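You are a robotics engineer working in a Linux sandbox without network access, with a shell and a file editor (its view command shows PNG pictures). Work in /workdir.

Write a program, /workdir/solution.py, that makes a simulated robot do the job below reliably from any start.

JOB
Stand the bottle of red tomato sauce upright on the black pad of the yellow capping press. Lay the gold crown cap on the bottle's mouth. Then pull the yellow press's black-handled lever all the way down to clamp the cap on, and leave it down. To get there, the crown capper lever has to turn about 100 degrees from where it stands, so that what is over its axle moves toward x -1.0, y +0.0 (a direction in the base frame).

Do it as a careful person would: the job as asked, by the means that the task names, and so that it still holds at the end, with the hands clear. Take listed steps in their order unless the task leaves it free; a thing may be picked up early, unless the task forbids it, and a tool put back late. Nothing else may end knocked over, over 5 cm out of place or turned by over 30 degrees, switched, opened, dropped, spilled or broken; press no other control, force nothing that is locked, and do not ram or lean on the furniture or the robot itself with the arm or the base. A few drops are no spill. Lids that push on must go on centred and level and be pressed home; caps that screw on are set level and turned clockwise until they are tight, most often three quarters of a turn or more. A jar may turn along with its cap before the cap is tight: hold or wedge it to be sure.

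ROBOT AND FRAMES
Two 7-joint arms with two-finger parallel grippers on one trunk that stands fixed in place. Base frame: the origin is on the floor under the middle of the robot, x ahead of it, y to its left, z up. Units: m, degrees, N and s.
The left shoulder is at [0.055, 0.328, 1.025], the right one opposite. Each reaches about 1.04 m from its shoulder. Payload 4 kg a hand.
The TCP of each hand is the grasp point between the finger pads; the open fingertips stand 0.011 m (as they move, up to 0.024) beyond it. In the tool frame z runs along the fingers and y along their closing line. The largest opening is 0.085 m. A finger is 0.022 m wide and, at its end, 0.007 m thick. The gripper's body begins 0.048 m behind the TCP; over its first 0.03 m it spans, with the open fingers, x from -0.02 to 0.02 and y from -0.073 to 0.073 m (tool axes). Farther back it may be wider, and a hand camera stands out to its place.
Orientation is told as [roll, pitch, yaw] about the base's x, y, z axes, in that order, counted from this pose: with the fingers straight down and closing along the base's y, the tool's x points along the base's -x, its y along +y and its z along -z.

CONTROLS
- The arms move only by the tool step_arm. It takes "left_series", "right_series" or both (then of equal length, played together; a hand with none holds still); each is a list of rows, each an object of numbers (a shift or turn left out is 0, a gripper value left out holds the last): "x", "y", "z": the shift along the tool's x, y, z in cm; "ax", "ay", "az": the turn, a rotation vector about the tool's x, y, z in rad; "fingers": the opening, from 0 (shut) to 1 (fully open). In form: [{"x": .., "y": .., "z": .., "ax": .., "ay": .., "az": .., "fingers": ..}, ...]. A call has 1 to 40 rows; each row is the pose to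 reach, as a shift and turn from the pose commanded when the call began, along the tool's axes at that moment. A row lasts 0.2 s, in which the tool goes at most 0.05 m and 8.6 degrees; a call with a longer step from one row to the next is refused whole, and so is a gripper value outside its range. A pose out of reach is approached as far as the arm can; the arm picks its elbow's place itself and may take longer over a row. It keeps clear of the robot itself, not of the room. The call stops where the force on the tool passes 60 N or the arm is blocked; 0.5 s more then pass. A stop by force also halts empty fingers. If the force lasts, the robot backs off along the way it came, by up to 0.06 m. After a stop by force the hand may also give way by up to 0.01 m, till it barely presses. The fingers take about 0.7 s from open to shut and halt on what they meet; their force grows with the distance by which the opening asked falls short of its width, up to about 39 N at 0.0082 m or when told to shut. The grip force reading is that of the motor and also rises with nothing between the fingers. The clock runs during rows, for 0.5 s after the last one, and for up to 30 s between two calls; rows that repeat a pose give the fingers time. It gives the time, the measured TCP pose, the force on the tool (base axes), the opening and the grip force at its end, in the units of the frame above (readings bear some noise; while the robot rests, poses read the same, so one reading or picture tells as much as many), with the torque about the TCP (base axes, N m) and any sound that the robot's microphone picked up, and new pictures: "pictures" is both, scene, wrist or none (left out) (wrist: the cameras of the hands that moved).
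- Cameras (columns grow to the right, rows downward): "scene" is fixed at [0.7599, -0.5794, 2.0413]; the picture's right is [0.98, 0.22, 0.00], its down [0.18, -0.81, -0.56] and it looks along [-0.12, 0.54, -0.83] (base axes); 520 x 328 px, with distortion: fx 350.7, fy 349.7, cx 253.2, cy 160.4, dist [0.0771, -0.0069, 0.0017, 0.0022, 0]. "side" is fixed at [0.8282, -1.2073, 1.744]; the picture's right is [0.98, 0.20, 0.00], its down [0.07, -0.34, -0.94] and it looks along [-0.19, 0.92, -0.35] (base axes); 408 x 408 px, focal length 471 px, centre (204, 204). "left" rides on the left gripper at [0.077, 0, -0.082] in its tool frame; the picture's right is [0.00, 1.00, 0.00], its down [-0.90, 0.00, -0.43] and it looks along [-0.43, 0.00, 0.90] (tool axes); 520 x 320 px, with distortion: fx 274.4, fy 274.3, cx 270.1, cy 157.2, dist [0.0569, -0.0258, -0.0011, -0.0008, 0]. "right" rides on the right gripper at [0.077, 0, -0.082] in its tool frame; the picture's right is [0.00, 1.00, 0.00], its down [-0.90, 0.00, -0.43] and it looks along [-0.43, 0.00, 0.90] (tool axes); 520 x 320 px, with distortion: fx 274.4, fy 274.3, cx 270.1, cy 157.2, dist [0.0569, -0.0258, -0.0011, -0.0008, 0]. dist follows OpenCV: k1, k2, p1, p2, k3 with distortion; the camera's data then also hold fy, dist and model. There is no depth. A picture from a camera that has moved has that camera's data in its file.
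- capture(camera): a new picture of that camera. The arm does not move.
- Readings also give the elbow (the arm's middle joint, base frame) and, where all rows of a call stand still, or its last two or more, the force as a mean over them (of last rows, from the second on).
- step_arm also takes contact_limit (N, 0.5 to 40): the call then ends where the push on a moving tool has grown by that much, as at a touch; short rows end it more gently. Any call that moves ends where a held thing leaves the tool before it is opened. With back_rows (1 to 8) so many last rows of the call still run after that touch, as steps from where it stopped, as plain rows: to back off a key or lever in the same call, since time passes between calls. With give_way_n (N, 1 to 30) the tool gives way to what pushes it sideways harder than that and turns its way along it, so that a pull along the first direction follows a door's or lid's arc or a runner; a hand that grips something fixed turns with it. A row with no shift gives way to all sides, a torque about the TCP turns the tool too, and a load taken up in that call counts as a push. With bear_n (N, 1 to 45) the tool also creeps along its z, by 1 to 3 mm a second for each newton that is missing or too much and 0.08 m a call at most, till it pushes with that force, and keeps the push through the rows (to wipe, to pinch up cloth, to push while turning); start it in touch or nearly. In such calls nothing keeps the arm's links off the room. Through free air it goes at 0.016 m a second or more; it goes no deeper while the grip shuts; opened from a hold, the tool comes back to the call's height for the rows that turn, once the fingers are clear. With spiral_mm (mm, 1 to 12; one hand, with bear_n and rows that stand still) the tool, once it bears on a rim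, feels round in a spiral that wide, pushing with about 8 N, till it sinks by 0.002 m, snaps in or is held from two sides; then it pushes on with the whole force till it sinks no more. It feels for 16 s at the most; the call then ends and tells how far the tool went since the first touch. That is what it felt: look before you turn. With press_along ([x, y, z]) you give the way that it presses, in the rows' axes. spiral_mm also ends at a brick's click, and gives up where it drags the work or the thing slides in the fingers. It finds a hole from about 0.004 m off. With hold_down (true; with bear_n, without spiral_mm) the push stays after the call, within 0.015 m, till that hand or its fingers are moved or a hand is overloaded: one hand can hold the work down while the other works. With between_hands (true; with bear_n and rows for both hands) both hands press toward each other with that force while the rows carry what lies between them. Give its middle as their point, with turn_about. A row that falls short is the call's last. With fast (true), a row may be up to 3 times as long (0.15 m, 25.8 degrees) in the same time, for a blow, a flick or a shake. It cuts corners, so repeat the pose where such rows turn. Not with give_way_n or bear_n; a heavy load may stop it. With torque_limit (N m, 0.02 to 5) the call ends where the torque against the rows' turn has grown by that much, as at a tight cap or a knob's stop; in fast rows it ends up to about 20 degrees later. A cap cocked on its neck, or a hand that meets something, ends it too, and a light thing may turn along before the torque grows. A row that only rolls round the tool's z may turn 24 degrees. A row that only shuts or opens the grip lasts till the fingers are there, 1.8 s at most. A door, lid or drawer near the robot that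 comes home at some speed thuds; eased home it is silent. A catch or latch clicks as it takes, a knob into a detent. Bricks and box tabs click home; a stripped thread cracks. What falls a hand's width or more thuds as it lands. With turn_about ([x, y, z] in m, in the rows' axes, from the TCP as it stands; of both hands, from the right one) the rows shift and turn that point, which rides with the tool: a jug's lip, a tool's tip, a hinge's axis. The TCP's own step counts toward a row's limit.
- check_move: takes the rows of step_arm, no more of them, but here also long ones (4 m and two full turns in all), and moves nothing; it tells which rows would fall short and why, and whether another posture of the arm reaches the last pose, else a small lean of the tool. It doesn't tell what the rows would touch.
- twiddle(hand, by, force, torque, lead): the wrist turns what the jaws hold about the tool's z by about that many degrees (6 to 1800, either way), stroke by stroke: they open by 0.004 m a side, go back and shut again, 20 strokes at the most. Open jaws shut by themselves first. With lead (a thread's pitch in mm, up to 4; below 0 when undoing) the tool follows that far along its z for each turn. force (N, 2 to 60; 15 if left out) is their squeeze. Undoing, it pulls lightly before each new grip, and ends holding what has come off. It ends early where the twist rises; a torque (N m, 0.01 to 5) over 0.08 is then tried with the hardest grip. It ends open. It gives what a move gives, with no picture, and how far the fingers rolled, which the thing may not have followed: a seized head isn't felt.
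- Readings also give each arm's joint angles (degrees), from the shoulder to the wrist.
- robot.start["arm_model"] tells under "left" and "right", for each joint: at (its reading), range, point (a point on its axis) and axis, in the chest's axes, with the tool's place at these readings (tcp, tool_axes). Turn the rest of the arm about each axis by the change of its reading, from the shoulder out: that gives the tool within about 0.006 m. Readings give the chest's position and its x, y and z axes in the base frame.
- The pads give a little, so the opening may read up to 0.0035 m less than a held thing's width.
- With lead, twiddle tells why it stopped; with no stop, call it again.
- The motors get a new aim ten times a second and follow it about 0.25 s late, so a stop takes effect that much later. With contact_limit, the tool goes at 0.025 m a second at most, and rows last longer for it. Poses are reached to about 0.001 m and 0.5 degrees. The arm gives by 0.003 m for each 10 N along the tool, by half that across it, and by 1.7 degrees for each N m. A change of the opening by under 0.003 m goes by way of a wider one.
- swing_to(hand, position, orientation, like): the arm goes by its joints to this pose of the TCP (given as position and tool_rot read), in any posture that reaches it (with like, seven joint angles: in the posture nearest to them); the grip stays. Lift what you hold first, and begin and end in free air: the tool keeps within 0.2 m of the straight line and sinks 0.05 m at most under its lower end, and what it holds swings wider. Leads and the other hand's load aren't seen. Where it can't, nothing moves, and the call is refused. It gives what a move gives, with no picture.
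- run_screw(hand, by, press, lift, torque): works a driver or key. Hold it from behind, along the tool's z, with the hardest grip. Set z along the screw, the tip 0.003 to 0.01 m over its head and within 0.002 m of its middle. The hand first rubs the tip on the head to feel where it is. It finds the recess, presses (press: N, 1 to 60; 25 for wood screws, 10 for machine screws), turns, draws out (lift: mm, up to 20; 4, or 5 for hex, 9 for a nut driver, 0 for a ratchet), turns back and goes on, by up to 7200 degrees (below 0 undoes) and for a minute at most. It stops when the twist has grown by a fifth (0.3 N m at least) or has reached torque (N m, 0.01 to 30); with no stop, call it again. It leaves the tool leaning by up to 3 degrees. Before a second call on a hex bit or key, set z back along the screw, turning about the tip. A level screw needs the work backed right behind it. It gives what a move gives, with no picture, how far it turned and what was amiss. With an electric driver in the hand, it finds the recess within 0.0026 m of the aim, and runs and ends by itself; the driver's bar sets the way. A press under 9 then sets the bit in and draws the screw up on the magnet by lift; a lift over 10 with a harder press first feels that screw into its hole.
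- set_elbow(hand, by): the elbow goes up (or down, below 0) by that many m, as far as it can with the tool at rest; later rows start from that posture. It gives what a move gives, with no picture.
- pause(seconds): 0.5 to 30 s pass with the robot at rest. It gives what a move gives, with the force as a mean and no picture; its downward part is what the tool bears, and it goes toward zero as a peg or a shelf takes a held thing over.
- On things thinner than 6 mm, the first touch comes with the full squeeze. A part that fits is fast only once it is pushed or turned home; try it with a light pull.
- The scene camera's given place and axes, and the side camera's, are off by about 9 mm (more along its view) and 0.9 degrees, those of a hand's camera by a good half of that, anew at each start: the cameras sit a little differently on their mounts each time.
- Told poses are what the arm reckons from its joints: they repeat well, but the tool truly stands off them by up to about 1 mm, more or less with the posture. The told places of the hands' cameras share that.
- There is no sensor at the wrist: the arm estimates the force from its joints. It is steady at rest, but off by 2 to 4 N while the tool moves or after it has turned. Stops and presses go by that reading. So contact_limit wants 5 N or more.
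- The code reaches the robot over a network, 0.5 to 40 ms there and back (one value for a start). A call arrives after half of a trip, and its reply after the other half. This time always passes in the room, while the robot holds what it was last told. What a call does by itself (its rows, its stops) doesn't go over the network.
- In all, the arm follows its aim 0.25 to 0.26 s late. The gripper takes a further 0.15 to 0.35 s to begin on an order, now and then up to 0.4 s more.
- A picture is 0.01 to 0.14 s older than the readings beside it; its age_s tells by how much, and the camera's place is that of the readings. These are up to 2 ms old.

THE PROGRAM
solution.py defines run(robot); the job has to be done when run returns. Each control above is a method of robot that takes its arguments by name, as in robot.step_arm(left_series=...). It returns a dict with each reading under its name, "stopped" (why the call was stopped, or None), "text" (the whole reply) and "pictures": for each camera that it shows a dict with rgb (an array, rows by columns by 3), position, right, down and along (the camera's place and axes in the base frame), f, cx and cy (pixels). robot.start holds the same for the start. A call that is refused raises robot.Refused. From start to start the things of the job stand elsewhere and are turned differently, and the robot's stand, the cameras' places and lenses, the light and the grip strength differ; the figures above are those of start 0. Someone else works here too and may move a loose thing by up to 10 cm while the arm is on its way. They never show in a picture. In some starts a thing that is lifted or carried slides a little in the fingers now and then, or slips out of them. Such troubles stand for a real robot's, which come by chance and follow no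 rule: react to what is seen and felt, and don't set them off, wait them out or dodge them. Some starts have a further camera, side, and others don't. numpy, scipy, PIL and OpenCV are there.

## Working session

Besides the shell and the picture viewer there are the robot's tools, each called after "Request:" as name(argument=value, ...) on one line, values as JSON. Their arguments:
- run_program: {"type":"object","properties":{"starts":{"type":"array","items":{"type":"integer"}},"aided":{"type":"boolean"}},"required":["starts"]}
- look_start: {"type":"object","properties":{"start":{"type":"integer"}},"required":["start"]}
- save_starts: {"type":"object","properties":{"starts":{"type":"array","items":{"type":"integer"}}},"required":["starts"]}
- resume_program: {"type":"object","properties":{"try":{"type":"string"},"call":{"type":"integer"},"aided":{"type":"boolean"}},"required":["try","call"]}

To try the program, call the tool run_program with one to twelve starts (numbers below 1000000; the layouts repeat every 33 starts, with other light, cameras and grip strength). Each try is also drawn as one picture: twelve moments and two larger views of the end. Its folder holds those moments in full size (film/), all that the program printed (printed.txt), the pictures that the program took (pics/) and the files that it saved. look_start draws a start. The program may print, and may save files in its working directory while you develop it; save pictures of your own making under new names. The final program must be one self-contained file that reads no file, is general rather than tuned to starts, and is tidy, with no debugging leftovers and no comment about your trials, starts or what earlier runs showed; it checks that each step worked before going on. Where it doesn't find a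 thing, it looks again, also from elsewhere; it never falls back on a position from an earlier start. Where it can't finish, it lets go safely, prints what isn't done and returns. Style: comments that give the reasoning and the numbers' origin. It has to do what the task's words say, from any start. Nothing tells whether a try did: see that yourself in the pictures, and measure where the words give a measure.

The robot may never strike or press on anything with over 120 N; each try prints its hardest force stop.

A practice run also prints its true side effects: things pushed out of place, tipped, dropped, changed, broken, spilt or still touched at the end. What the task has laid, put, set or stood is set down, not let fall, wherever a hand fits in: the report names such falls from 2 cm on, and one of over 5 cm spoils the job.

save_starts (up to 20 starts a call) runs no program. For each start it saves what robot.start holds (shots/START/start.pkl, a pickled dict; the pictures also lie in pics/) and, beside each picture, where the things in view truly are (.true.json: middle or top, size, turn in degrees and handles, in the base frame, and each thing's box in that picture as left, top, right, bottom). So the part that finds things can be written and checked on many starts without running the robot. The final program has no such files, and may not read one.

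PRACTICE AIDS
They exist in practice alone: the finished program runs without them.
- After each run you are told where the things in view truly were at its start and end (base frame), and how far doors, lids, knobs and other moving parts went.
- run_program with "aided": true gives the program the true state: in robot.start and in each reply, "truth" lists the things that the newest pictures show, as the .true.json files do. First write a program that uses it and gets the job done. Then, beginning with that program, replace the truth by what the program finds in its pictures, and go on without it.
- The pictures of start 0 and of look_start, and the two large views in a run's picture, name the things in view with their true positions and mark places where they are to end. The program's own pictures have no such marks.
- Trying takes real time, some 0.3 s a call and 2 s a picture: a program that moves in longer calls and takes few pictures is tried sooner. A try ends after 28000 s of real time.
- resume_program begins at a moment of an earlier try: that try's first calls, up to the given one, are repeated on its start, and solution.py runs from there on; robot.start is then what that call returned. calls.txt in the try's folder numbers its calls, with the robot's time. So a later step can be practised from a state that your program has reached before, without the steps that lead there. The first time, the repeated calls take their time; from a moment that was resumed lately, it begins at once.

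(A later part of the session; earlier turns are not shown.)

```bash
cd /workdir/dev; cat p2_arm.py p5_ways.py
```

```text
# ------------------------------------------------------------------ one arm
class Arm:
    """Plans and makes one arm's moves.  The robot keeps clear of itself only, so
    every move is first checked here against the room."""

    def __init__(self, robot, name, room):
        start = robot.start
        self.robot, self.name, self.room = robot, name, room
        self.chain = Chain(start["arm_model"][name], start["chest position"], start["chest axes"])
        self.shoulder = self.chain.points[1]
        self.other = None
        self.mount = None                  # correction of the camera's told place
        self.bench = None                  # the bench as this arm's camera and joints find it
        self.sightings = []                # the pictures of the press that both come from
        self.exact = False                 # whether some of them are from near
        self.random = np.random.default_rng(0)
        self.note(start)
        self.aim = self.pose
        self.home = self.q
        self.resting = self.body()
        self.opening = self.width

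    def note(self, reply):
        def reading(key):
            return np.array(reply[f"{self.name}_{key}"], float)
        R = Rotation.from_euler("xyz", reading("tool_rot"), degrees=True).as_matrix() @ TOOL_DOWN
        self.pose = (reading("position"), R)
        self.q = np.radians(reading("joint angles"))
        self.width = float(reading("grip_width"))
        self.force = reading("contact_force")
        self.stopped = reply.get("stopped")
        self.short = "out of reach" in reply.get("text", "")

    # ---- clearances
    def hand_clearance(self, p, R, blocks, opening):
        balls = np.vstack([hand_balls(opening), pad_balls(opening)])
        centres = p[..., None, :] + balls[:, :3] @ R.swapaxes(-1, -2)
        return (block_distance(self.room.bench.to_bench(centres), blocks) - balls[:, 3]).min(-1)

    def hand_gap(self, stations, blocks, opening):
        """The hand's least clearance on the straight moves between these stations."""
        poses = list(stations[:1]) + through(stations, 0.02, 8.0)
        p, R = (np.array([pose[j] for pose in poses]) for j in (0, 1))
        return self.hand_clearance(p, R, blocks, opening).min()

    def body(self):
        """This arm where it rests while the other one works, as blocks in the base frame."""
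        p, R, points, _ = self.chain.forward(self.home[None])
        centres, radii = arm_balls(points)
        balls = list(zip(centres[0], radii))
        balls += [(p[0] + R[0] @ (0.015, 0, z), 0.08) for z in (-0.03, -0.12)]
        return [block(x, y, (z - 0.85 * r, z + 0.85 * r), r) for (x, y, z), r in balls] + self.foot()

    def foot(self):
        x, y, _ = self.chain.points[0]
        return [block(x, y, (0.7, self.shoulder[2] + 0.05), 0.055)]

    def clearances(self, q, groups, hand=True):
        """A row for each posture: how far the arm stays from each group of blocks and,
        last, from the robot itself."""
        p, R, points, _ = self.chain.forward(q)
        centres, radii = arm_balls(points)
        columns = [(block_distance(self.room.bench.to_bench(centres), blocks) - radii).min(1)
                   for blocks in groups]
        if hand:
            columns = [np.minimum(column, self.hand_clearance(p, R, blocks, self.opening))
                       for column, blocks in zip(columns, groups)]
        ends = p[:, None] + np.array([(0, 0, -0.03), (0.02, 0, -0.12)]) @ R.swapaxes(1, 2)
        centres, radii = np.concatenate([centres, ends], 1), np.r_[radii, 0.07, 0.08]
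        robot = (block_distance(centres, TRUNK + self.other.resting) - radii).min(1)
        own = (block_distance(centres[:, 7:], self.foot()) - radii[7:]).min(1)
        gaps = np.linalg.norm(centres[:, 11:, None] - centres[:, None, :4], axis=-1)
        folded = (gaps - radii[11:, None] - radii[:4]).min((1, 2))
        return np.stack(columns + [np.minimum.reduce([robot - 0.01, own, folded])], 1)

    # ---- planning
    def follow(self, q, ways, blocks):
        """Predict how the arm follows each way (equally many poses) from its posture q.
        Gives the last postures and a merit: 0 is barely possible, 1 is comfortable."""
        merit = np.ones(len(q))
        for k in range(len(ways[0])):
            live = np.flatnonzero(merit > 0)
            if not len(live):
                break
            p, R = (np.array([ways[i][k][j] for i in live]) for j in (0, 1))
            moved, miss = self.chain.solve(q[live], p, R, 4, damping=0.003)
            jump = np.degrees(np.abs(moved - q[live]).max(1))
            bend = np.degrees(moved[:, 3])
            terms = [(self.chain.slack(moved) - 4) / 14,
                     (self.clearances(moved, [blocks], hand=False).min(1) - 0.012) / 0.04,
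                     (bend - 14) / 20,                      # a stretched arm is soft and jerky
                     (32 - jump) / 16, np.where(miss < 0.001, 1.0, -1.0)]
            merit[live] = np.minimum(merit[live], np.minimum.reduce(terms))
            q = q.copy()
            q[live] = moved
        return q, merit

    def postures(self, poses, tries):
        """Several postures for each pose: (index of the pose, posture)."""
        index = np.repeat(np.arange(len(poses)), tries)
        p, R = (np.array([pose[j] for pose in poses])[index] for j in (0, 1))
        seeds = np.where(self.random.random((len(index), 1)) < 0.5, self.q, self.home)
        seeds = seeds + self.random.normal(size=seeds.shape) * (1.1, 0.5, 1.1, 0.3, 1.1, 0.6, 1.1)
        seeds[::tries] = self.q
        seeds = np.clip(seeds, self.chain.low + 0.2, self.chain.high - 0.2)
        q, _ = self.chain.solve(seeds, p, R, 22, damping=0.04, centring=0.25)
        q, miss = self.chain.solve(q, p, R, 3, damping=0.003)
        return index[miss < 0.0005], q[miss < 0.0005]

    def reaches(self, poses):
        """A quick first test, by the wrist's distance from the shoulder (the two long
        links measure 0.421 and 0.314; the wrist lies 0.3095 behind the TCP)."""
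        span = np.linalg.norm([p - 0.3095 * R[:, 2] - self.shoulder for p, R in poses], axis=1)
        return span.max() < 0.73 and span.min() > 0.25

    def strain(self, poses):
        """How far the poses lie beyond the 0.93 m to which the shoulder holds out the full
        bottle; at 1 m it has only 3 N to spare, and the bottle drags till it is nearer."""
        return max(max(np.linalg.norm((p - self.shoulder)[:2]) for p, _ in poses) - 0.93, 0.0)

    def choose(self, ways, blocks, bonus, tries):
        """(score, way's index, first posture) for the ways that this arm can follow."""
        index, q = self.postures([way[0] for way in ways], tries)
        if not len(index):
            return []
        _, merit = self.follow(q, [ways[i] for i in index], blocks)
        elbow = self.chain.forward(q)[2][:, 3, 2] - self.shoulder[2]
        travel = np.linalg.norm(q - self.q, axis=1)
        score = merit - 0.1 * travel + 0.5 * np.minimum(elbow - 0.15, 0) + np.asarray(bonus)[index]
        return [(score[i], index[i], q[i]) for i in np.flatnonzero(merit > 0)]

    def route(self, goal, blocks, zone, haste, margin=0.02):
        """Postures to pass on a clear way from the present one to `goal`, or None.  `zone`
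        is where something only may be: the way can begin or end in it, but leaves it by
        `haste` m a radian.  Two random trees grow toward each other; then corners are cut."""
        ends = np.array([self.q, goal])
        groups = [blocks, zone]
        end_clearance = self.clearances(ends, groups)
        gain = np.array([0.04, haste, 0.04])       # m of clearance for each radian of the way

        def clear_share(a, b):
            count = int(np.abs(b - a).max() / 0.035) + 2
            share = np.linspace(0, 1, count)
            q = a + share[:, None] * (b - a)
            # Near either end the way may be as tight as that end is itself.
            away = np.linalg.norm(q[:, None] - ends, axis=2, keepdims=True)
            need = np.minimum(margin, (end_clearance - 0.002 + gain * away).min(1))
            bad = np.flatnonzero((self.clearances(q, groups) < need).any(1))
            return 1.0 if not len(bad) else share[max(bad[0] - 2, 0)]

        if clear_share(*ends) == 1.0:
            return [goal]
        trees = [[(ends[0], None)], [(ends[1], None)]]

        def grow(tree, target):
            i = int(np.argmin([np.linalg.norm(q - target) for q, _ in tree]))
            share = clear_share(tree[i][0], target)
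            if share > 0:
                tree.append((tree[i][0] + share * (target - tree[i][0]), i))
            return share

        def trace(tree):
            chain, i = [], len(tree) - 1
            while i is not None:
                chain.append(tree[i][0])
                i = tree[i][1]
            return chain

        for k in range(500):
            sample = ends[0] + self.random.random() * (ends[1] - ends[0])
            sample = sample + self.random.normal(size=7) * (0.35 + k / 400)
            sample = np.clip(sample, self.chain.low + 0.1, self.chain.high - 0.1)
            a, b = trees[k % 2], trees[1 - k % 2]
            if grow(a, sample) > 0 and grow(b, a[-1][0]) == 1.0:
                chain = trace(trees[0])[::-1] + trace(trees[1])[1:]
                short, i = [], 0
                while i < len(chain) - 1:
                    i = next((j for j in range(len(chain) - 1, i + 1, -1)
                              if clear_share(chain[i], chain[j]) == 1.0), i + 1)
                    short.append(chain[i])
                return short
        return None

    # ---- moving
    def swing(self, goal, blocks, zone):
        """Go to a posture through open air.  Each swing_to is kept short, so that it
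        stays on the checked way and in the posture meant."""
        stations = self.route(goal, blocks, zone, 0.12) or self.route(goal, blocks, zone, 0.02)
        if stations is None:
            return False
        for station in stations:
            start = self.q
            for count in range(int(np.abs(station - start).max() / 1.2) + 1, 30):
                q = start + np.linspace(0, 1, 2 * count + 1)[:, None] * (station - start)
                p = self.chain.forward(q)[0]
                if np.linalg.norm(p[1::2] - (p[:-1:2] + p[2::2]) / 2, axis=1).max() < 0.035:
                    break
            for posture in q[2::2]:
                p, R, _, _ = self.chain.forward(posture[None])
                with warnings.catch_warnings():
                    warnings.simplefilter("ignore")     # level fingers: roll and yaw merge
                    angles = Rotation.from_matrix(R[0] @ TOOL_DOWN).as_euler("xyz", degrees=True)
                try:
                    self.note(self.robot.swing_to(
                        hand=self.name, position=p[0].tolist(), orientation=angles.tolist(),
                        like=np.degrees(posture).tolist()))
                except self.robot.Refused:
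                    return False
                self.aim = (p[0], R[0])
                if self.stopped or np.abs(self.q - posture).max() > 0.3:
                    self.aim = self.pose
                    return False
        return True

    def play(self, poses, opening=None, **options):
        """Move the tool through poses, one a row.  False if it doesn't get to the last.  Rows
        count from the commanded pose, the aim, which a stop puts back to the measured one."""
        if opening is not None:
            self.opening = opening
        for first in range(0, len(poses), 40):
            (p0, R0), rows = self.aim, []
            for p, R in poses[first:first + 40]:
                values = np.r_[100 * R0.T @ (p - p0), Rotation.from_matrix(R0.T @ R).as_rotvec()]
                rows.append(dict(zip(("x", "y", "z", "ax", "ay", "az"), values.tolist())))
                if opening is not None:
                    rows[-1]["fingers"] = float(np.clip(opening / MAX_OPENING, 0, 1))
            self.note(self.robot.step_arm(**{f"{self.name}_series": rows}, **options))
            self.aim = self.pose if self.stopped or self.short else (p, R)
            if self.stopped or self.short or np.linalg.norm(self.pose[0] - p) > 0.02:
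                return False
        return True

    def go(self, *stations, step=0.03, degrees=6.0, **options):
        return self.play(through([self.aim, *stations], step, degrees), **options)

    def shift(self, offset, step=0.03, **options):
        return self.go((self.aim[0] + offset, self.aim[1]), step=step, **options)

    def grip(self, opening):
        self.play([self.aim] * 2, opening=opening)

    def rest_force(self):
        """The force on the tool as a mean at rest, which is steadier than one reading."""
        self.note(self.robot.pause(seconds=0.5))
        return self.force

    def look(self):
        """A picture from the hand.  Its place is reckoned from the TCP's reading, so that
        what is measured in it and the moves made on that share the reading's error."""
        return hand_view(self.robot.capture(camera=self.name)["pictures"][self.name], self.pose, self.mount)


# ------------------------------------------------------------------ ways of the hand
# Each function lists the ways in which a step could be done, as (preference, stations):
# poses of the TCP that are joined by straight moves.  Places are in the bench frame.
ON_PAD = np.array([0.0, 0.0, PAD_TOP])
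BOTTLE_GRIP = np.array([0.0, 0.0, 0.005])    # tool frame: where the bottle's axis crosses the pads
BOTTLE_HOLD = 0.100       # height of that grip, just over the bottle's centre of mass
BOTTLE_CARRY = 0.025      # its foot over the bench, so that a slip is a short one
BOTTLE_STEP = 0.020       # more, to cross the base plate, whose bolts stand 0.016 high
CAP_GRIP = np.array([0.011, 0.0, fingertip(2 * CAP_R)])      # the pads' lowest corner
CAP_OPENING = 0.044
CAP_CARRY = 0.026
# Tilts and rolls for sliding the cap.  The camera must go on top for the flatter ones.
SLIDING_HOLDS = [(33, 0), (45, 0), (45, 90), (45, 270), (55, 135), (55, 225), (65, 150), (65, 210),
                 (42, 180), (58, 180), (66, 180)]
HANDLE_GRIP = np.array([0.0, 0.0, 0.006])
HANDLE_OPENING = 0.07
LEVER_PULLED = 85.0       # so far the lever runs free; the bell meets the cap some 12 degrees later


def view_ways(bench, target, azimuths, slants, distances, rolls=(0,)):
    return [(0.0, [bench.pose(*viewing(target, azimuth, slant, distance, roll))])
            for azimuth in azimuths for slant in slants for distance in distances for roll in rolls]


def shows_cap(eye, cap):
    """Whether a camera there sees a cap whole, from the foot of its near side up."""
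    foot = cap + CAP_R * unit((eye - cap) * (1, 1, 0)) + 0.003 * UP
    return in_sight(eye, foot[None], BASE_PLATES + BOLTS + FURNITURE)[0]


def lowest_tip(R):
    """The lowest corner of the shut fingertips (tool frame), or the middle of their lowest edge."""
    return np.r_[-np.sign(R[2, :2].round(3)) * (0.011, 0.007), fingertip(0.0)]


def gate_for(foot):
    """The spot beside the base plate from which the bottle is brought onto the pad: on
    the shortest way that passes the column and all else."""
    def off_plate(points):
        return block_distance(points * (1, 1, 0), BASE_PLATES[:1]) - BOTTLE_R

    if off_plate(foot[None])[0] < 0.016:
        return foot * (1, 1, 0)
    gates = lattice(np.arange(-0.14, 0.17, 0.005), np.arange(-0.13, 0.13, 0.005), 0.0)
    gates = gates[np.abs(off_plate(gates) - 0.016) < 0.003]
    share = np.linspace(0.1, 1, 12)[:, None, None]
    before = block_distance(foot + share * (gates - foot) + 0.005 * UP, FURNITURE + BASE_PLATES)
    after = block_distance(share * gates + 0.05 * UP, FURNITURE)
    clearance = np.minimum(before, after).min(0) - BOTTLE_R
    length = np.linalg.norm(gates - foot, axis=1) + np.linalg.norm(gates, axis=1)
    return gates[np.argmax(20 * np.minimum(clearance, 0.013) - length)]


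def bottle_ways(bench, foot):
    """Stations: far look, near look, grip, lifted, at the gate, raised there, over the
    pad, set down, away.  The fingers are nearly level and hold the body."""
    gate, hold = gate_for(foot), BOTTLE_HOLD * UP
    low = hold + BOTTLE_CARRY * UP
    high = low + (BOTTLE_STEP if foot[2] == 0 else 0.0) * UP
    ways = []
    for tilt in (62, 70, 77):       # steeper meets the palm; flatter, the camera meets the plate
        for take in range(-105, 106, 15):
            for put in range(-45, 61, 15):
                if abs(take - put) > (75 if foot[2] == 0 else 0):
                    continue
                R, S = leaning(take, tilt), leaning(put, tilt)
                share = np.linalg.norm(gate) / (np.linalg.norm(gate) + np.linalg.norm(gate - foot) + 1e-9)
                M = leaning(put + share * (take - put), tilt)
                for back, rise in ((0.16, 0.03), (0.12, 0.07)):
                    stations = [(foot + hold - back * level(take) + rise * UP, R),
                                (foot + hold - 0.08 * level(take) + 0.015 * UP, R),
                                (foot + hold, R), (foot * (1, 1, 0) + low, R), (gate + low, M),
                                (gate + high, M), (high, S), (ON_PAD + hold, S),
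                                (ON_PAD + hold - 0.12 * level(put) + 0.02 * UP, S)]
                    liking = -0.002 * (abs(take - put) + abs(put)) - 0.01 * abs(tilt - 70) - 5 * rise
                    ways.append((liking, [bench.pose(p, T, BOTTLE_GRIP) for p, T in stations]))
    return ways


def cap_taking(cap, take):
    """(preference, stations: far look, near look, grip, lifted) for the pads' lowest corner.
    Only at 45 degrees or flatter does the hand fit under the bell, and only so steep does
    its camera stay off the bench."""
    R = leaning(take, 45)
    points = [cap + 0.10 * UP - 0.04 * level(take), cap + 0.035 * UP, cap + 0.0003 * UP,
              np.r_[cap[:2], max(CAP_CARRY, cap[2] + 0.012)]]
    hidden = sum(not shows_cap(p + R @ (CAMERA_AT - CAP_GRIP), cap) for p in points[:2])
    return -0.4 * hidden, [(p, R) for p in points]


def cap_ways(bench, cap, mouth):
    """Stations: those of taking it, by way of, beside the bottle, risen, over the mouth.
    The cap travels low, so that a slip is a short one, and rises last."""
    ways = []
    for take in range(-100, 121, 10):
        seeing, taking = cap_taking(cap, take)
        lifted, R = taking[-1]
        for put in range(-45, 61, 15):
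            if abs(take - put) > 90:
                continue
            S = leaning(put, 45)
            beside = np.r_[mouth[:2], lifted[2]] - 0.11 * level(put)
            vias = [((lifted + beside) / 2, leaning((take + put) / 2, 45))]
            vias += [(lifted - back * level(take), R) for back in (0.1, 0.22)]
            for k, via in enumerate(vias):
                stations = taking + [via, (beside, S), (np.r_[beside[:2], mouth[2] + 0.012], S),
                                     (mouth + 0.008 * UP, S)]
                if via[0][0] > -0.17:       # not out over the bench's edge
                    # From 30 degrees aside, the gold cap shows clear of the yellow column.
                    liking = seeing - 0.002 * abs(take - put) - 0.01 * abs(abs(put) - 35) - 0.1 * k
                    ways.append((liking, [bench.pose(p, T, CAP_GRIP) for p, T in stations]))
    return ways


def cap_turning_ways(bench, cap):
    """Stations: those of taking it, risen, at the bench's front, rolled by halves, lowered,
    away.  Taken at 45 degrees and let go at 78 with the hand rolled over, a cap has turned
    by 123 degrees and tips the rest of the way.  So flat a hand needs the bench's edge."""
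    ways = []
    for take in range(-100, 121, 20):
        seeing, taking = cap_taking(cap, take)
        risen = np.r_[cap[:2], 0.06]
        for y in (-0.3, -0.2, CORKER_Y / 2, 0.38):
            spot = np.array([-0.125, y, 0.06])
            for put in (-25, 0, 25):
                S, flat = leaning(put, 45), leaning(put, 78) @ turn_z(180)
                for side in (-1, 1):
                    stations = taking + [(risen, taking[-1][1]), (spot, S), (spot, S @ turn_z(90 * side)),
                                         (spot, S @ turn_z(180)), (spot * (1, 1, 0.4), flat), (spot, flat)]
                    liking = seeing - 0.002 * abs(take - put) - np.linalg.norm(spot - risen)
                    ways.append((liking, [bench.pose(p, T, CAP_GRIP) for p, T in stations]))
    return ways


def cap_strokes(cap, blocks):
    """(gain, end) for the straight slides that shorten the cap's way round the blocks to the
    bench's front.  Close to a block, where no hand fits, that way counts up to threefold."""
    step = 0.005
    grid = bench_grid(step) * (1, 1, 0)
    room = block_distance(grid + 0.003 * UP, blocks) - CAP_R
    toll = step * (2 * ramp(room, 0.02, 0.0) + 20 * ramp(room, 0.0, -0.02))
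    moves = step * np.hypot(*np.mgrid[-1:2, -1:2])
    far = np.where(grid[..., 0] < -0.12, 0.0, 9.0)
    for _ in range(150):
        far = np.minimum(far, ndimage.grey_erosion(far, structure=-moves) + toll)
    strokes = []
    for end in (cap + length * level(way) for way in range(0, 360, 10) for length in (0.03, 0.07)):
        cells = (np.linspace(cap, end, 8) - grid[0, 0]).T[:2] / step
        gaps, left = (ndimage.map_coordinates(layer, cells, order=1, mode="nearest") for layer in (room, far))
        if gaps.min() > min(gaps[0], 0.004) - 0.001 and end[0] > -0.15 and left[-1] < left[0]:
            strokes.append((left[0] - left[-1], end))
    return strokes


def cap_sliding_ways(bench, cap, blocks, fits):
    """Stations: look, fingertips on the cap, at the stroke's end, away.  A short stroke with
    the shut fingers brings a cap out of a corner.  The hand is rolled to pass between things,
    and laid flat to reach far; `fits` tests one pose of it."""
    strokes = cap_strokes(cap, blocks)
    top = (CAP_H + 0.002) * UP
    ways = []
    for tilt, roll in SLIDING_HOLDS:
        for R in (leaning(azimuth, tilt) @ turn_z(roll) for azimuth in range(-90, 91, 4)):
            tip, look = lowest_tip(R), cap + top - 0.095 * R[:, 2]     # nearer, the fingers hide it
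            if fits(bench.pose(cap + top, R, tip)):
                for gain, end in strokes:
                    lead = 0.003 * unit(end - cap)       # the fingertips creep ahead on the cap
                    points = [look, cap - lead + top, end + top, end + top + 0.02 * UP]
                    ways.append((10 * gain - 0.2 * (roll % 90 > 0), [bench.pose(p, R, tip) for p in points]))
    return ways


class Pull:
    """A way to hold the lever's handle through its swing.  The fingers point toward
    `azimuth`, their tilt goes from the first of `tilts` to the second, and they close
    square to the handle, which turns between the pads as it comes down."""

    def __init__(self, bench, azimuth, tilts, side):
        self.bench, self.azimuth, self.tilts, self.side = bench, azimuth, tilts, side

    def pose(self, angle, back=0.0):
        along = lever_direction(angle)
        fingers = leaning(self.azimuth, np.interp(angle, (0, LEVER_PULLED), self.tilts))[:, 2]
        closing = unit(np.cross(along, fingers)) if self.azimuth else np.array([0.0, 1.0, 0.0])
        closing = self.side * closing
        R = np.array([np.cross(closing, fingers), closing, fingers]).T
        return self.bench.pose(LEVER_PIVOT + HANDLE_AT * along - back * fingers, R, HANDLE_GRIP)

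    def stations(self, start):
        arc = [self.pose(angle) for angle in np.linspace(start, LEVER_PULLED, 8)]
        return [self.pose(start, 0.08)] + arc + [self.pose(LEVER_PULLED, 0.08)]


class Push:
    """A way to press the handle down from above with the shut fingertips.  Clamping takes
    about 24 N there, which is more than a grip holds for sure by friction."""

    def __init__(self, bench, azimuth, tilt, roll):
        self.bench, self.R = bench, leaning(azimuth, tilt) @ turn_z(roll)
        self.corner = lowest_tip(self.R)

    def pose(self, angle):
        top = LEVER_PIVOT + HANDLE_AT * lever_direction(angle) + HANDLE_R * lever_direction(angle - 90)
        return self.bench.pose(top, self.R, self.corner)

    def stations(self, start):
        return [self.pose(angle) for angle in np.linspace(start - 14, LEVER_DOWN + 8, 7)]

    def angle(self, pose):
        """The lever's angle when the fingertips, at this pose of the hand, lie on the handle."""
        x, _, z = self.bench.to_bench(pose[0] + pose[1] @ self.corner) - LEVER_PIVOT
        return LEVER_LEAN + np.degrees(np.arctan2(-x, z) + np.arcsin(HANDLE_R / np.hypot(x, z)))
```

```bash
cd /workdir/dev; sed -n 1,300p p6_job.py
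```

```text
# ------------------------------------------------------------------ the job
class Job:
    def __init__(self, robot):
        self.robot = robot
        self.arms = [Arm(robot, name, self) for name in ("left", "right")]
        self.arms[0].other, self.arms[1].other = self.arms[::-1]
        self.working = None       # the one arm that is away from its resting posture
        self.bench = None
        self.doubt = 0.05         # how far off the bench may be: so much by a fixed camera
        self.apparent = {}        # the bench as each fixed camera sees it
        self.press_views = []     # pictures of the bench from the hands' calibration
        self.wine = wine_blocks(WINE_CORNER)
        self.bottle = None        # middle of its foot in the bench frame, while that is known
        self.cap = None           # the same for the cap
        self.flipped = False      # whether the cap lies upside down
        self.lost_at = None       # where the thing that is missing was last
        self.lever = 0.0          # degrees pulled
        self.done = 0             # how many of the three steps
        self.random = np.random.default_rng(0)

    # ---- getting an arm to the work
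    def room(self, bottle=True, lever=True):
        blocks = BASE_PLATES + BOLTS + FURNITURE + self.wine + lever * lever_blocks(self.lever)
        blocks = grown(blocks, self.doubt)
        if bottle:
            blocks += ANY_BOTTLE if self.bottle is None else bottle_blocks(self.bottle)
        return blocks

    def rank(self, ways, blocks, opening, arms, gap):
        """(score, arm, way's index, first posture), best first, for the ways on which
        the hand stays `gap` clear of the blocks and which an arm can follow."""
        ranking, gaps = [], {}
        for arm in arms:
            bonus = {}
            for i, (liking, stations) in enumerate(ways):
                if arm.reaches(stations):
                    if i not in gaps:
                        gaps[i] = arm.hand_gap(stations, blocks, opening)
                    if gaps[i] > gap:
                        bonus[i] = (liking + 50 * min(gaps[i] - gap - 0.012, 0)
                                    - 12 * (self.done == 0) * arm.strain(stations))
            order = sorted(bonus, key=bonus.get, reverse=True)
            found = []
            for first in range(0, len(order), 60):
                batch = order[first:first + 60]
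                legs = [list(zip(ways[i][1], ways[i][1][1:])) for i in batch]
                counts = np.max([[steps_between(a, b, 0.06, 12.0) for a, b in leg] for leg in legs], 0)
                tracks = [ways[i][1][:1] + [pose for (a, b), count in zip(leg, counts)
                                            for pose in between(a, b, count)]
                          for i, leg in zip(batch, legs)]
                chosen = arm.choose(tracks, BENCH_TOP + blocks, [bonus[i] for i in batch], 14)
                found += [(score + 0.4 * (arm is self.working), arm, batch[k], q) for score, k, q in chosen]
                if len(found) >= 40:
                    break
            ranking += found
        return sorted(ranking, key=lambda entry: -entry[0])

    def swing(self, arm, posture):
        """Through open air, if possible wide of the bottle, which may have been moved."""
        if self.working not in (None, arm) and not self.park():
            return False
        self.working = arm
        if self.bottle is None:
            self.rise(arm)
            return arm.swing(posture, BENCH_TOP + self.room(bottle=False), ANY_BOTTLE)
        return any(arm.swing(posture, BENCH_TOP + self.room(), bottle_blocks(self.bottle, spare))
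                   for spare in ((0.0,) if self.done else (0.1, 0.0)))

    def rise(self, arm):
        """With the bottle out of sight, a low hand first goes back the way it points, and up."""
        p, R = arm.aim
        if arm.hand_clearance(p, R, ANY_BOTTLE, arm.opening) > 0:
            return
        blocks = self.room(bottle=False)
        for back in (0.1, 0.03, 0.2):
            behind = p - back * level(heading(R[:, 2]))
            stations = [arm.aim, (behind, R), (np.r_[behind[:2], BENCH_Z + 0.34], R)]
            if (arm.hand_gap(stations, blocks, arm.opening) > 0
                    and arm.follow(arm.q[None], [through(stations, 0.05, 10)], blocks)[1][0] > 0):
                arm.go(*stations[1:])
                return

    def park(self):
        if self.working and self.swing(self.working, self.working.home):
            self.working = None
        return self.working is None

    def begin(self, ways, blocks, opening, arms, gap):
        """Bring an arm to the first station of the best way: (arm, way's index), or None."""
        ranking = self.rank(ways, blocks, opening, arms, gap)
        for _, arm, index, posture in ranking[:1] + ranking[1::max(1, len(ranking) // 6)]:
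            if opening < arm.opening - 0.002:       # the station is clear only for a hand so narrow
                arm.grip(opening)
            if self.swing(arm, posture) and arm.go(ways[index][1][0], opening=opening):
                return arm, index
        return None

    def begin_work(self, ways_for, blocks, opening, gap):
        """As begin, with the arm's camera calibrated first.  `ways_for` lists the ways on a
        given bench.  Gives (arm, way's index, its stations), or None."""
        ranking = self.rank(ways_for(self.bench), blocks, opening, self.arms, gap)
        for arm in dict.fromkeys(entry[1] for entry in ranking):
            if self.calibrate(arm):
                self.bench = arm.bench
                ways = ways_for(self.bench)
                begun = self.begin(ways, blocks, opening, [arm], gap)
                if begun:
                    return arm, begun[1], ways[begun[1]][1]
        return None

    # ---- the press
    def find_press(self):
        """A fixed camera tells roughly where the press is; a hand's camera then measures it."""
        pictures = self.robot.start["pictures"]
        seen = {name: spot_press(View(pictures[name])) for name in ("scene", "side") if name in pictures}
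        self.apparent = {name: Bench(*pose) for name, (match, pose) in seen.items() if match > PRESS_SURE}
        sightings, spare_arms = list(seen.values()), list(self.arms)
        while not any(match > PRESS_SURE for match, _ in sightings):
            if not spare_arms:
                raise GiveUp("the yellow press is not to be seen")
            sightings += [spot_press(view) for view in self.look_around(spare_arms.pop())]
        self.bench = Bench(*max(sightings, key=lambda sighting: sighting[0])[1])
        arms = sorted(self.arms, key=lambda arm: np.linalg.norm(arm.shoulder - self.bench.origin))
        if not any(self.calibrate(arm) for arm in arms):
            raise GiveUp("no hand gets a good look at the press")

    @staticmethod
    def look_around(arm):
        """Pictures ahead and to either side from over the hand's resting place, which is
        all the room that is known to be free."""
        home, views = arm.aim, []
        for azimuth in (-60, 0, 60):
            arm.go((home[0] + 0.08 * UP, leaning(azimuth, 15)), contact_limit=15)
            views.append(arm.look())
        arm.go(home)
        return views

    def calibrate(self, arm):
        """Look at the press in four well different orientations of the hand, which gives
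        both the bench and the way that this hand's camera sits on its mount.  The arm's own
        error of some 0.3 degrees counts with the distance, so the hand looks once more from
        near when the bottle is found and it may go low."""
        near = self.bottle is not None and self.done < 2
        if arm.exact or (arm.bench and not near):
            return True
        target = np.array([0.0, 0.08, 0.03])       # between the pads of press and corker
        blocks = self.room() + (bottle_blocks(self.bottle, 0.03) if near and not self.done else [])
        used, wanted = [], len(arm.sightings) + 4
        for _ in range(7):
            if self.press_views:
                ways = view_ways(self.bench, target, range(-60, 61, 20), (32, 45, 58),
                                 (0.25, 0.31, 0.38, 0.46) if near else (0.44, 0.52), (0, 90, 180, 270))
            else:
                ways = view_ways(self.bench, target, range(-45, 61, 15), (38, 48), (0.56, 0.62))
            ways = [(min([angle_between(R, S) for S in used] + [80]) / 50
                     - 3 * np.linalg.norm(p - self.bench.origin), [(p, R)]) for _, [(p, R)] in ways]
            if not self.begin(ways, blocks, MAX_OPENING, [arm], 0.03):
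                break
            used.append(arm.pose[1])
            view = arm.look()
            match, pose = polish_press(view, self.bench.pose_xy)
            if match < 0.7 and not self.press_views:
                match, pose = spot_press(view)
            edges = press_edges(view, Bench(*pose))
            if edges is None:
                continue
            arm.sightings.append((view, edges))
            self.press_views.append(view)
            if self.doubt:
                self.bench = fit_press(arm.sightings, Bench(*pose))[0]
                self.doubt = 0.012 if len(self.press_views) < 2 else 0.0
                blocks = self.room()
            if len(arm.sightings) == wanted:
                break
        if len(arm.sightings) < 2:
            return False
        fingers = finger_edges([view for view, _ in arm.sightings], fit_press(arm.sightings, self.bench)[1])
        arm.bench, arm.mount = fit_press(arm.sightings, self.bench, fingers)
        self.bench, arm.exact = arm.bench, near
        self.wine = wine_blocks(spot_wine(self.press_views, self.bench))
        return True

    # ---- finding the loose things
    def search(self, name, spots, see, height, distance):
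        """Look from near at one likely place after the other: where the thing was last, where
        the pictures at hand seem to show it, then all along the bench; then all once more, from
        other sides.  `spots` lists (match, place) in a picture, `see` says if a look found it."""
        last = [] if self.lost_at is None else [self.lost_at]
        for _ in range(2):
            views = [(View(self.robot.capture(camera=camera)["pictures"][camera]), bench)
                     for camera, bench in self.apparent.items()]
            if not last:
                views += [(view, self.bench) for view in self.press_views[:4]]
            leads = [lead for view, bench in views for lead in spots(view, bench) if lead[0] > 0.3]
            votes = [sum(match ** 2 for match, other in leads if np.linalg.norm(other - place) < 0.02)
                     for _, place in leads]
            targets = last + [leads[i][1] for i in np.argsort(votes)[::-1][:10]]
            targets += list(lattice((-0.08, 0.18), (0.13, -0.17, 0.4, -0.45), 0.0))
            targets.append(np.array([-0.1, -0.7, 0.0]))       # before the scales
            looked = []
            for target in targets:
                if all(np.linalg.norm(target - old) > 0.05 for old in looked):
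                    looked.append(target)
                    view = self.look_at(target + height * UP, distance)
                    if view and see(view, target):
                        self.lost_at = None
                        return
            self.park()
        raise GiveUp(f"the {name} is not to be found on the bench")

    def look_at(self, target, distance, slants=(25, 40, 55, 70)):
        """A hand's picture of that place with nothing in between, from a side drawn by lot."""
        blocks = BASE_PLATES + FURNITURE + self.wine
        blocks += bottle_blocks(self.bottle - 0.004 * UP) if self.done else []
        sights = [(azimuth, slant, far, roll) for azimuth in range(-90, 91, 15) for slant in slants
                  for far in (distance, 1.25 * distance) for roll in (0, 180)
                  if in_sight(target - far * leaning(azimuth, slant)[:, 2], target[None], blocks)[0]]
        likings = [0.5 * self.random.random() - abs(slant - 45) / 60 - 2 * far - roll / 900
                   for _, slant, far, roll in sights]
        begun = self.begin_work(lambda bench: [(liking, [bench.pose(*viewing(target, *sight))])
                                               for liking, sight in zip(likings, sights)],
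                                self.room(), MAX_OPENING, 0.02)
        return begun and begun[0].look()

    def search_bottle(self):
        def see(view, _):
            match, foot = spot_bottle(view, self.bench)
            self.bottle = foot if match > BOTTLE_SURE else None
            return self.bottle is not None

        self.search("bottle", lambda view, bench: [spot_bottle(view, bench)], see, 0.08, 0.45)

    def measure_bottle(self, view, near):
        """Find the bottle in a low view: about there, or wherever it has been moved."""
        fits = [fit_bottle(view, self.bench, place) for place in (near, spot_bottle(view, self.bench)[1])]
        match, foot = max(fits, key=lambda fit: fit[0])
        self.bottle, self.lost_at = (foot, None) if match > BOTTLE_FITS else (None, near)
        return self.bottle

    def cap_spots(self, view, bench):
        return cap_spots(view, bench, FURNITURE + bottle_blocks(self.bottle))

    def search_cap(self):
        self.search("cap", self.cap_spots, lambda view, near: self.measure_cap(view, near) is not None,
                    CAP_H, 0.24)

    def measure_cap(self, view, near):
        """Find the cap in a view from near: about there, or wherever else it lies."""
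        def best_of(places):
            fits = [(*fit_cap(view, self.bench, place, flipped), flipped)
                    for place in places for flipped in (False, True)]
            # A disc is the easier fit: from above, an upright cap can favour it by 0.17.
            fits = [(match - 0.21 * flipped, place, flipped) for match, place, flipped in fits
                    if np.linalg.norm(place - eye) < 0.36 and block_distance(place[None], BOLTS)[0] > 0.009]
            return max(fits, key=lambda fit: fit[0], default=(0.0, None, False))

        eye = self.bench.to_bench(view.position)
        match, place, flipped = best_of([near])
        if match < CAP_SURE:
            # Seen at under 20 degrees, a corner of the yellow plate passes for a cap.
            match, place, flipped = best_of([place for _, place in self.cap_spots(view, self.bench)
                                             if unit(eye - place)[2] > np.sin(np.radians(20))])
        if match < CAP_SURE:
            self.cap, self.lost_at = None, near
        else:
            # What the cap lies on gives its height better than the picture does.
            self.cap = standing(place) if place[2] < 0.1 else np.r_[place[:2], self.mouth()[2]]
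            self.flipped, self.lost_at = flipped, None
        return self.cap

    def approach(self, arm, stations, place, measure, blocks):
        """Close in on a thing from the first station to the last, and measure it anew at each
        before that, for it may be moved meanwhile.  Gives how far it is from `place` (base
        axes); or None, after backing out, if the way doesn't suit where it is now."""
        shift = np.zeros(3)
        for k in range(len(stations) - 1):
            seen = measure(arm.look(), place + shift @ self.bench.R)
            if seen is not None and np.linalg.norm(seen - place) < 0.012:
                new = self.bench.R @ (seen - place)
                ahead = [(p + new, R) for p, R in stations[k + 1:]]
                if arm.hand_gap(ahead, blocks, arm.opening) > 0 and arm.go(ahead[0], step=0.012):
                    shift = new
                    continue
            arm.go(*[(p + shift, R) for p, R in stations[k::-1]])
            return None
        return shift

    # ---- step 1: the bottle
    def stand_bottle(self):
        """Till the bottle is seen on the pad's middle.  The press clamps one that is up to
        0.005 m off, so later tries settle for less than the first."""
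        measured = False
        for attempt in range(8):
            if self.bottle is None:
                self.search_bottle()
            elif measured and np.linalg.norm(self.bottle - ON_PAD) < 0.0022 + 0.0003 * attempt:
                return
            place, blocks = self.bottle, self.room(bottle=False)
```

```bash
cd /workdir/dev; sed -n 300,572p p6_job.py
```

```text
            place, blocks = self.bottle, self.room(bottle=False)
            begun = self.begin_work(lambda bench: bottle_ways(bench, place), blocks, MAX_OPENING, 0.004)
            if begun:
                arm, _, stations = begun
                shift = self.approach(arm, stations[:3], place, self.measure_bottle, blocks)
                if shift is not None:
                    self.carry_bottle(arm, stations, shift)
            else:
                # In a tight place the way may hang on millimetres, which only a low view gives.
                view = not measured and self.look_at(place + 0.08 * UP, 0.27, slants=(76, 88))
                if not view:
                    raise GiveUp("no arm finds a clear way to the bottle")
                self.measure_bottle(view, place)
            measured = True
        raise GiveUp("the bottle won't stand on the middle of the pad")

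    def carry_bottle(self, arm, stations, shift):
        """Grip the bottle, bring it over the pad and set it down; or set it down on the way
        if it can't be kept in the hand.  Then step back and measure where it stands."""
        lifted, gate, raised, over, down, _ = stations[3:]
        unloaded = arm.rest_force()[2]
        arm.grip(0.0)
        slid = 0.0
        arrived = self.holds_bottle(arm)
        # The way is made in short legs.  The full bottle weighs about 7 N; if the hand doesn't
        # bear that after one, the bottle has slid down in the fingers: lift it anew from there.
        for p, R in through([(lifted[0] + shift - 0.001 * UP, lifted[1]), gate, raised, over], 0.03, 12.0):
            if not arrived:
                break
            arrived = arm.go((p + slid * UP, R), step=0.012, degrees=4.0) and self.holds_bottle(arm)
            if arrived and unloaded - arm.rest_force()[2] < 2.5:
                self.set_down(arm, p[2] - down[0][2] + slid + PAD_TOP + 0.005)
                ground = self.under(arm.pose, BOTTLE_GRIP)[2]
                slid = max(arm.pose[0][2] - (down[0][2] - PAD_TOP + ground), 0.0)
                arrived = (self.holds_bottle(arm) and slid < 0.05
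                           and arm.go((p + slid * UP, R), step=0.012))
        if self.holds_bottle(arm):
            self.set_down(arm, arm.pose[0][2] - down[0][2] + (0.004 if arrived else 0.015))
        arm.grip(MAX_OPENING)
        foot = self.under(arm.pose, BOTTLE_GRIP)
        arm.go((arm.aim[0] - 0.12 * level(heading(arm.aim[1][:, 2])) + 0.02 * UP, arm.aim[1]), step=0.02)
        self.measure_bottle(arm.look(), foot)

    def under(self, pose, tool_point):
        """The place on the bench or a base plate under that point of the tool."""
        return standing(self.bench.to_bench(pose[0] + pose[1] @ tool_point))

    @staticmethod
    def holds_bottle(arm):
        return 0.052 < arm.width < 0.067

    @staticmethod
    def set_down(arm, most):
        """Lower what is held till it touches.  The force reading wanders while the arm
        moves, so a touch counts only if a second try ends at the same height."""
        lowest, last = arm.aim[0][2] - most, None
        for _ in range(5):
            if arm.shift((lowest - arm.aim[0][2]) * UP, step=0.004, contact_limit=6):
                return
            if last is not None and last - arm.pose[0][2] < 0.0015:
                return
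            last = arm.pose[0][2]

    # ---- step 2: the cap
    def mouth(self):
        """Where the cap belongs.  The bottle was put on the pad's middle about as exactly as
        it was measured there, so the best guess lies halfway; that also suits the bell."""
        return (self.bottle + ON_PAD) / 2 + BOTTLE_H * UP

    def cap_room(self):
        """The cap may touch the mouth, so the bottle counts a little lower than it is."""
        return self.room(bottle=False) + bottle_blocks(self.bottle - 0.008 * UP)

    def lay_cap(self):
        """Till the cap is seen on the mouth (True), or the bottle is no longer on the pad."""
        barred = 0
        for attempt in range(12):
            if self.bottle is None:
                return False
            if self.cap is None:
                self.search_cap()
            place, mouth, blocks = self.cap, self.mouth(), self.cap_room()
            # The bell centres a cap from 0.005 m off and jams on one 0.008 m off.
            if np.linalg.norm(place - mouth) < min(0.0042 + 0.0003 * attempt, 0.006) and not self.flipped:
                return True
            turning = self.flipped
            begun = self.begin_work(lambda bench: cap_turning_ways(bench, place) if turning
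                                    else cap_ways(bench, place, mouth), blocks, CAP_OPENING, 0.002)
            if not begun:
                if not self.slide_cap():
                    self.cap, barred = None, barred + 1       # it may have been mistaken
                if barred == 3:
                    raise GiveUp("no arm finds a clear way for the cap")
                continue
            arm, _, stations = begun
            shift = self.approach(arm, stations[:3], place, self.watch_cap, blocks)
            if shift is None or self.flipped != turning:
                if shift is not None:
                    arm.go(stations[1], stations[0])
                continue
            arm.grip(0.0)
            if self.carry_cap(arm, [(stations[3][0] + shift, stations[3][1])] + stations[4:-2]):
                if turning:
                    self.turn_cap_over(arm, *stations[-2:])
                else:
                    self.put_cap_on(arm, stations, shift)
        raise GiveUp("the cap won't lie on the middle of the bottle's mouth")

    def watch_cap(self, view, near):
        """As measure_cap, but a cap that is hidden behind a base plate stays as it was seen."""
        if shows_cap(self.bench.to_bench(view.position), near):
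            return self.measure_cap(view, near)
        return near

    def carry_cap(self, arm, stations):
        """False, with the open hand lifted off, if the cap is missed or lost on the way."""
        for pose in [arm.aim] + stations:
            if not ((pose is arm.aim or arm.go(pose, step=0.02, degrees=4.0)) and self.holds_cap(arm)):
                self.cap, self.lost_at = None, self.under(arm.pose, CAP_GRIP)
                if self.holds_cap(arm):
                    self.set_down(arm, arm.pose[0][2] - BENCH_Z)
                arm.grip(CAP_OPENING)
                arm.shift(0.02 * UP)
                return False
        return True

    @staticmethod
    def holds_cap(arm):
        return 0.024 < arm.width < 0.036

    def put_cap_on(self, arm, stations, shift):
        """Rise beside the bottle and lay the cap on.  A low look on the way up shows whether
        the bottle still stands where it was put; if not, the cap goes back to its place."""
        beside, risen, over = stations[-3:]
        if not self.carry_cap(arm, [(beside[0] + 0.06 * UP, beside[1])]):
            return
        stood = self.bottle
        seen = self.measure_bottle(arm.look(), stood)
        if seen is None or np.linalg.norm(seen - stood) > 0.005:
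            back = stations[5:3:-1] + [(p + shift, R) for p, R in stations[3:1:-1]]
            if self.carry_cap(arm, back):
                arm.grip(CAP_OPENING)
                arm.go(stations[1], stations[0])
            self.bottle, self.lost_at = None, stood
            return
        self.bottle = stood
        if not self.carry_cap(arm, [risen, over]):
            return
        arm.shift(-0.0077 * UP, step=0.002)
        arm.grip(CAP_OPENING)
        # Back out just over the cap; from 0.04 m farther off it shows clear of the fingers.
        arm.go(over, (over[0] + 0.04 * unit(risen[0] - over[0]), over[1]), step=0.008)
        self.measure_cap(arm.look(), self.mouth())
        arm.go(risen, step=0.02)

    def turn_cap_over(self, arm, lowered, away):
        if self.carry_cap(arm, [lowered]):
            arm.grip(CAP_OPENING)
            arm.go(away)
            self.cap, self.lost_at = None, self.under(lowered, CAP_GRIP)

    def slide_cap(self):
        """Slide the cap to where there is more room.  False if there is no way to do that."""
        def fits(pose):
            return any(arm.reaches([pose]) and arm.hand_gap([pose], blocks, 0.0) > 0.001 for arm in self.arms)

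        place, blocks = self.cap, self.room() + BENCH_TOP
        begun = place[2] <= PAD_TOP and self.begin_work(
            lambda bench: cap_sliding_ways(bench, place, self.room(), fits), blocks, 0.0, 0.001)
        if not begun:
            return False
        arm, _, (look, on, end, away) = begun
        if self.approach(arm, [look, on], place, self.watch_cap, blocks) is None:
            return True
        # Under 8 N the rubber holds the cap better than the wood does.
        arm.play([arm.aim] * 5 + through([arm.aim, end], 0.006, 4.0), bear_n=8,
                 press_along=(-UP @ on[1]).tolist())
        arm.aim = arm.pose
        arm.go(away, opening=0.0)
        self.cap, self.lost_at = None, self.under(end, lowest_tip(end[1]))
        return True

    # ---- step 3: the lever
    def pull_lever(self):
        """Bring the lever over by its handle, through the part of its way that takes no force."""
        choices = [(azimuth, tilts, side) for azimuth in (0, -60, -40, 40, 60, 80)
                   for tilts in ((80, 64), (90, 78), (100, 80), (90, 90), (110, 94)) for side in (1, -1)]
        for _ in range(4):
            begun = self.begin_work(
                lambda bench: [(0.3 * (choice[0] == 0), Pull(bench, *choice).stations(self.lever))
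                               for choice in choices], self.room(lever=False), HANDLE_OPENING, 0.004)
            if not begun:
                raise GiveUp("no arm finds a clear way to the lever")
            arm, pull = begun[0], Pull(self.bench, *choices[begun[1]])
            held = arm.go(pull.pose(self.lever), step=0.02)
            # The handle twists between the pads as it comes over; a fresh grip halfway eases that.
            while held and self.lever < LEVER_PULLED:
                arm.grip(0.0)
                angles = np.linspace(self.lever, min(self.lever + 45, LEVER_PULLED), 19)
                held = abs(arm.width - 2 * HANDLE_R) < 0.008
                if held:
                    arc = [pull.pose(angle) for angle in angles]
                    held = arm.play(arc[1:])
                    reached = arm.aim[0] if held else arm.pose[0]
                    self.lever = angles[np.argmin([np.linalg.norm(p - reached) for p, _ in arc])]
                arm.grip(0.045)
            arm.grip(HANDLE_OPENING)
            arm.go(pull.pose(self.lever, 0.08), step=0.02)
            if self.lever > LEVER_PULLED - 10:
                return
        raise GiveUp("the lever won't come over")

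    def press_lever(self):
        """Press the lever down to its stop, which the hand feels."""
        choices = [(azimuth, tilt, roll) for azimuth in (0, -20, 20, -40, 40)
                   for tilt in (25, 40, 55) for roll in (0, 180)]
        for force in (32, 40):
            begun = self.begin_work(
                lambda bench: [(-abs(choice[0]) / 150, Push(bench, *choice).stations(self.lever))
                               for choice in choices], self.room(lever=False), 0.0, 0.004)
            if not begun:
                raise GiveUp("no arm finds a clear way to press the lever home")
            arm, push = begun[0], Push(self.bench, *choices[begun[1]])
            arm.grip(0.0)
            arm.go(*[push.pose(angle) for angle in np.linspace(self.lever - 10, 95, 4)],
                   step=0.005, contact_limit=15)
            # The arm yields by up to 0.001 m a newton this way, so the aim runs on 0.06 m past
            # the stop.  It is one call, for the limit counts from the call's beginning.
            arm.play([push.pose(angle) for angle in np.linspace(push.angle(arm.aim), LEVER_DOWN + 14, 40)],
                     contact_limit=force)
            met, angle = arm.stopped, push.angle(arm.pose)
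            if met:
                self.lever = min(angle, LEVER_DOWN)
            arm.go(*[push.pose(self.lever - back) for back in (7, 14)], step=0.015)
            if met and abs(angle - LEVER_DOWN) < 3:
                return
        raise GiveUp("the lever doesn't go all the way down")

    # ---- all of it
    def run(self):
        self.find_press()
        for _ in range(3):
            self.done = 0
            self.stand_bottle()
            self.done = 1
            if self.lay_cap():
                break
        else:
            raise GiveUp("the bottle doesn't stay on the pad")
        self.done = 2
        self.pull_lever()
        self.press_lever()
        self.done = 3

    def let_go(self):
        """Set down whatever is still held, and take the arm out of the way."""
        arm = self.working
        if arm and arm.opening == 0 and arm.width > 0.01:
            if self.done < 2:
                self.set_down(arm, arm.pose[0][2] - BENCH_Z)
            arm.grip(MAX_OPENING)
            arm.shift(-0.08 * arm.aim[1][:, 2])
        self.park()


def run(robot):
    job = Job(robot)
    try:
        job.run()
    except Exception as trouble:       # whatever it is, the hand must still let go safely
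        steps = ["stand the bottle on the pad", "lay the cap on its mouth", "pull the lever down"]
        print(f"Not done: {'; '.join(steps[job.done:])} ({trouble}).")
    job.let_go()
```

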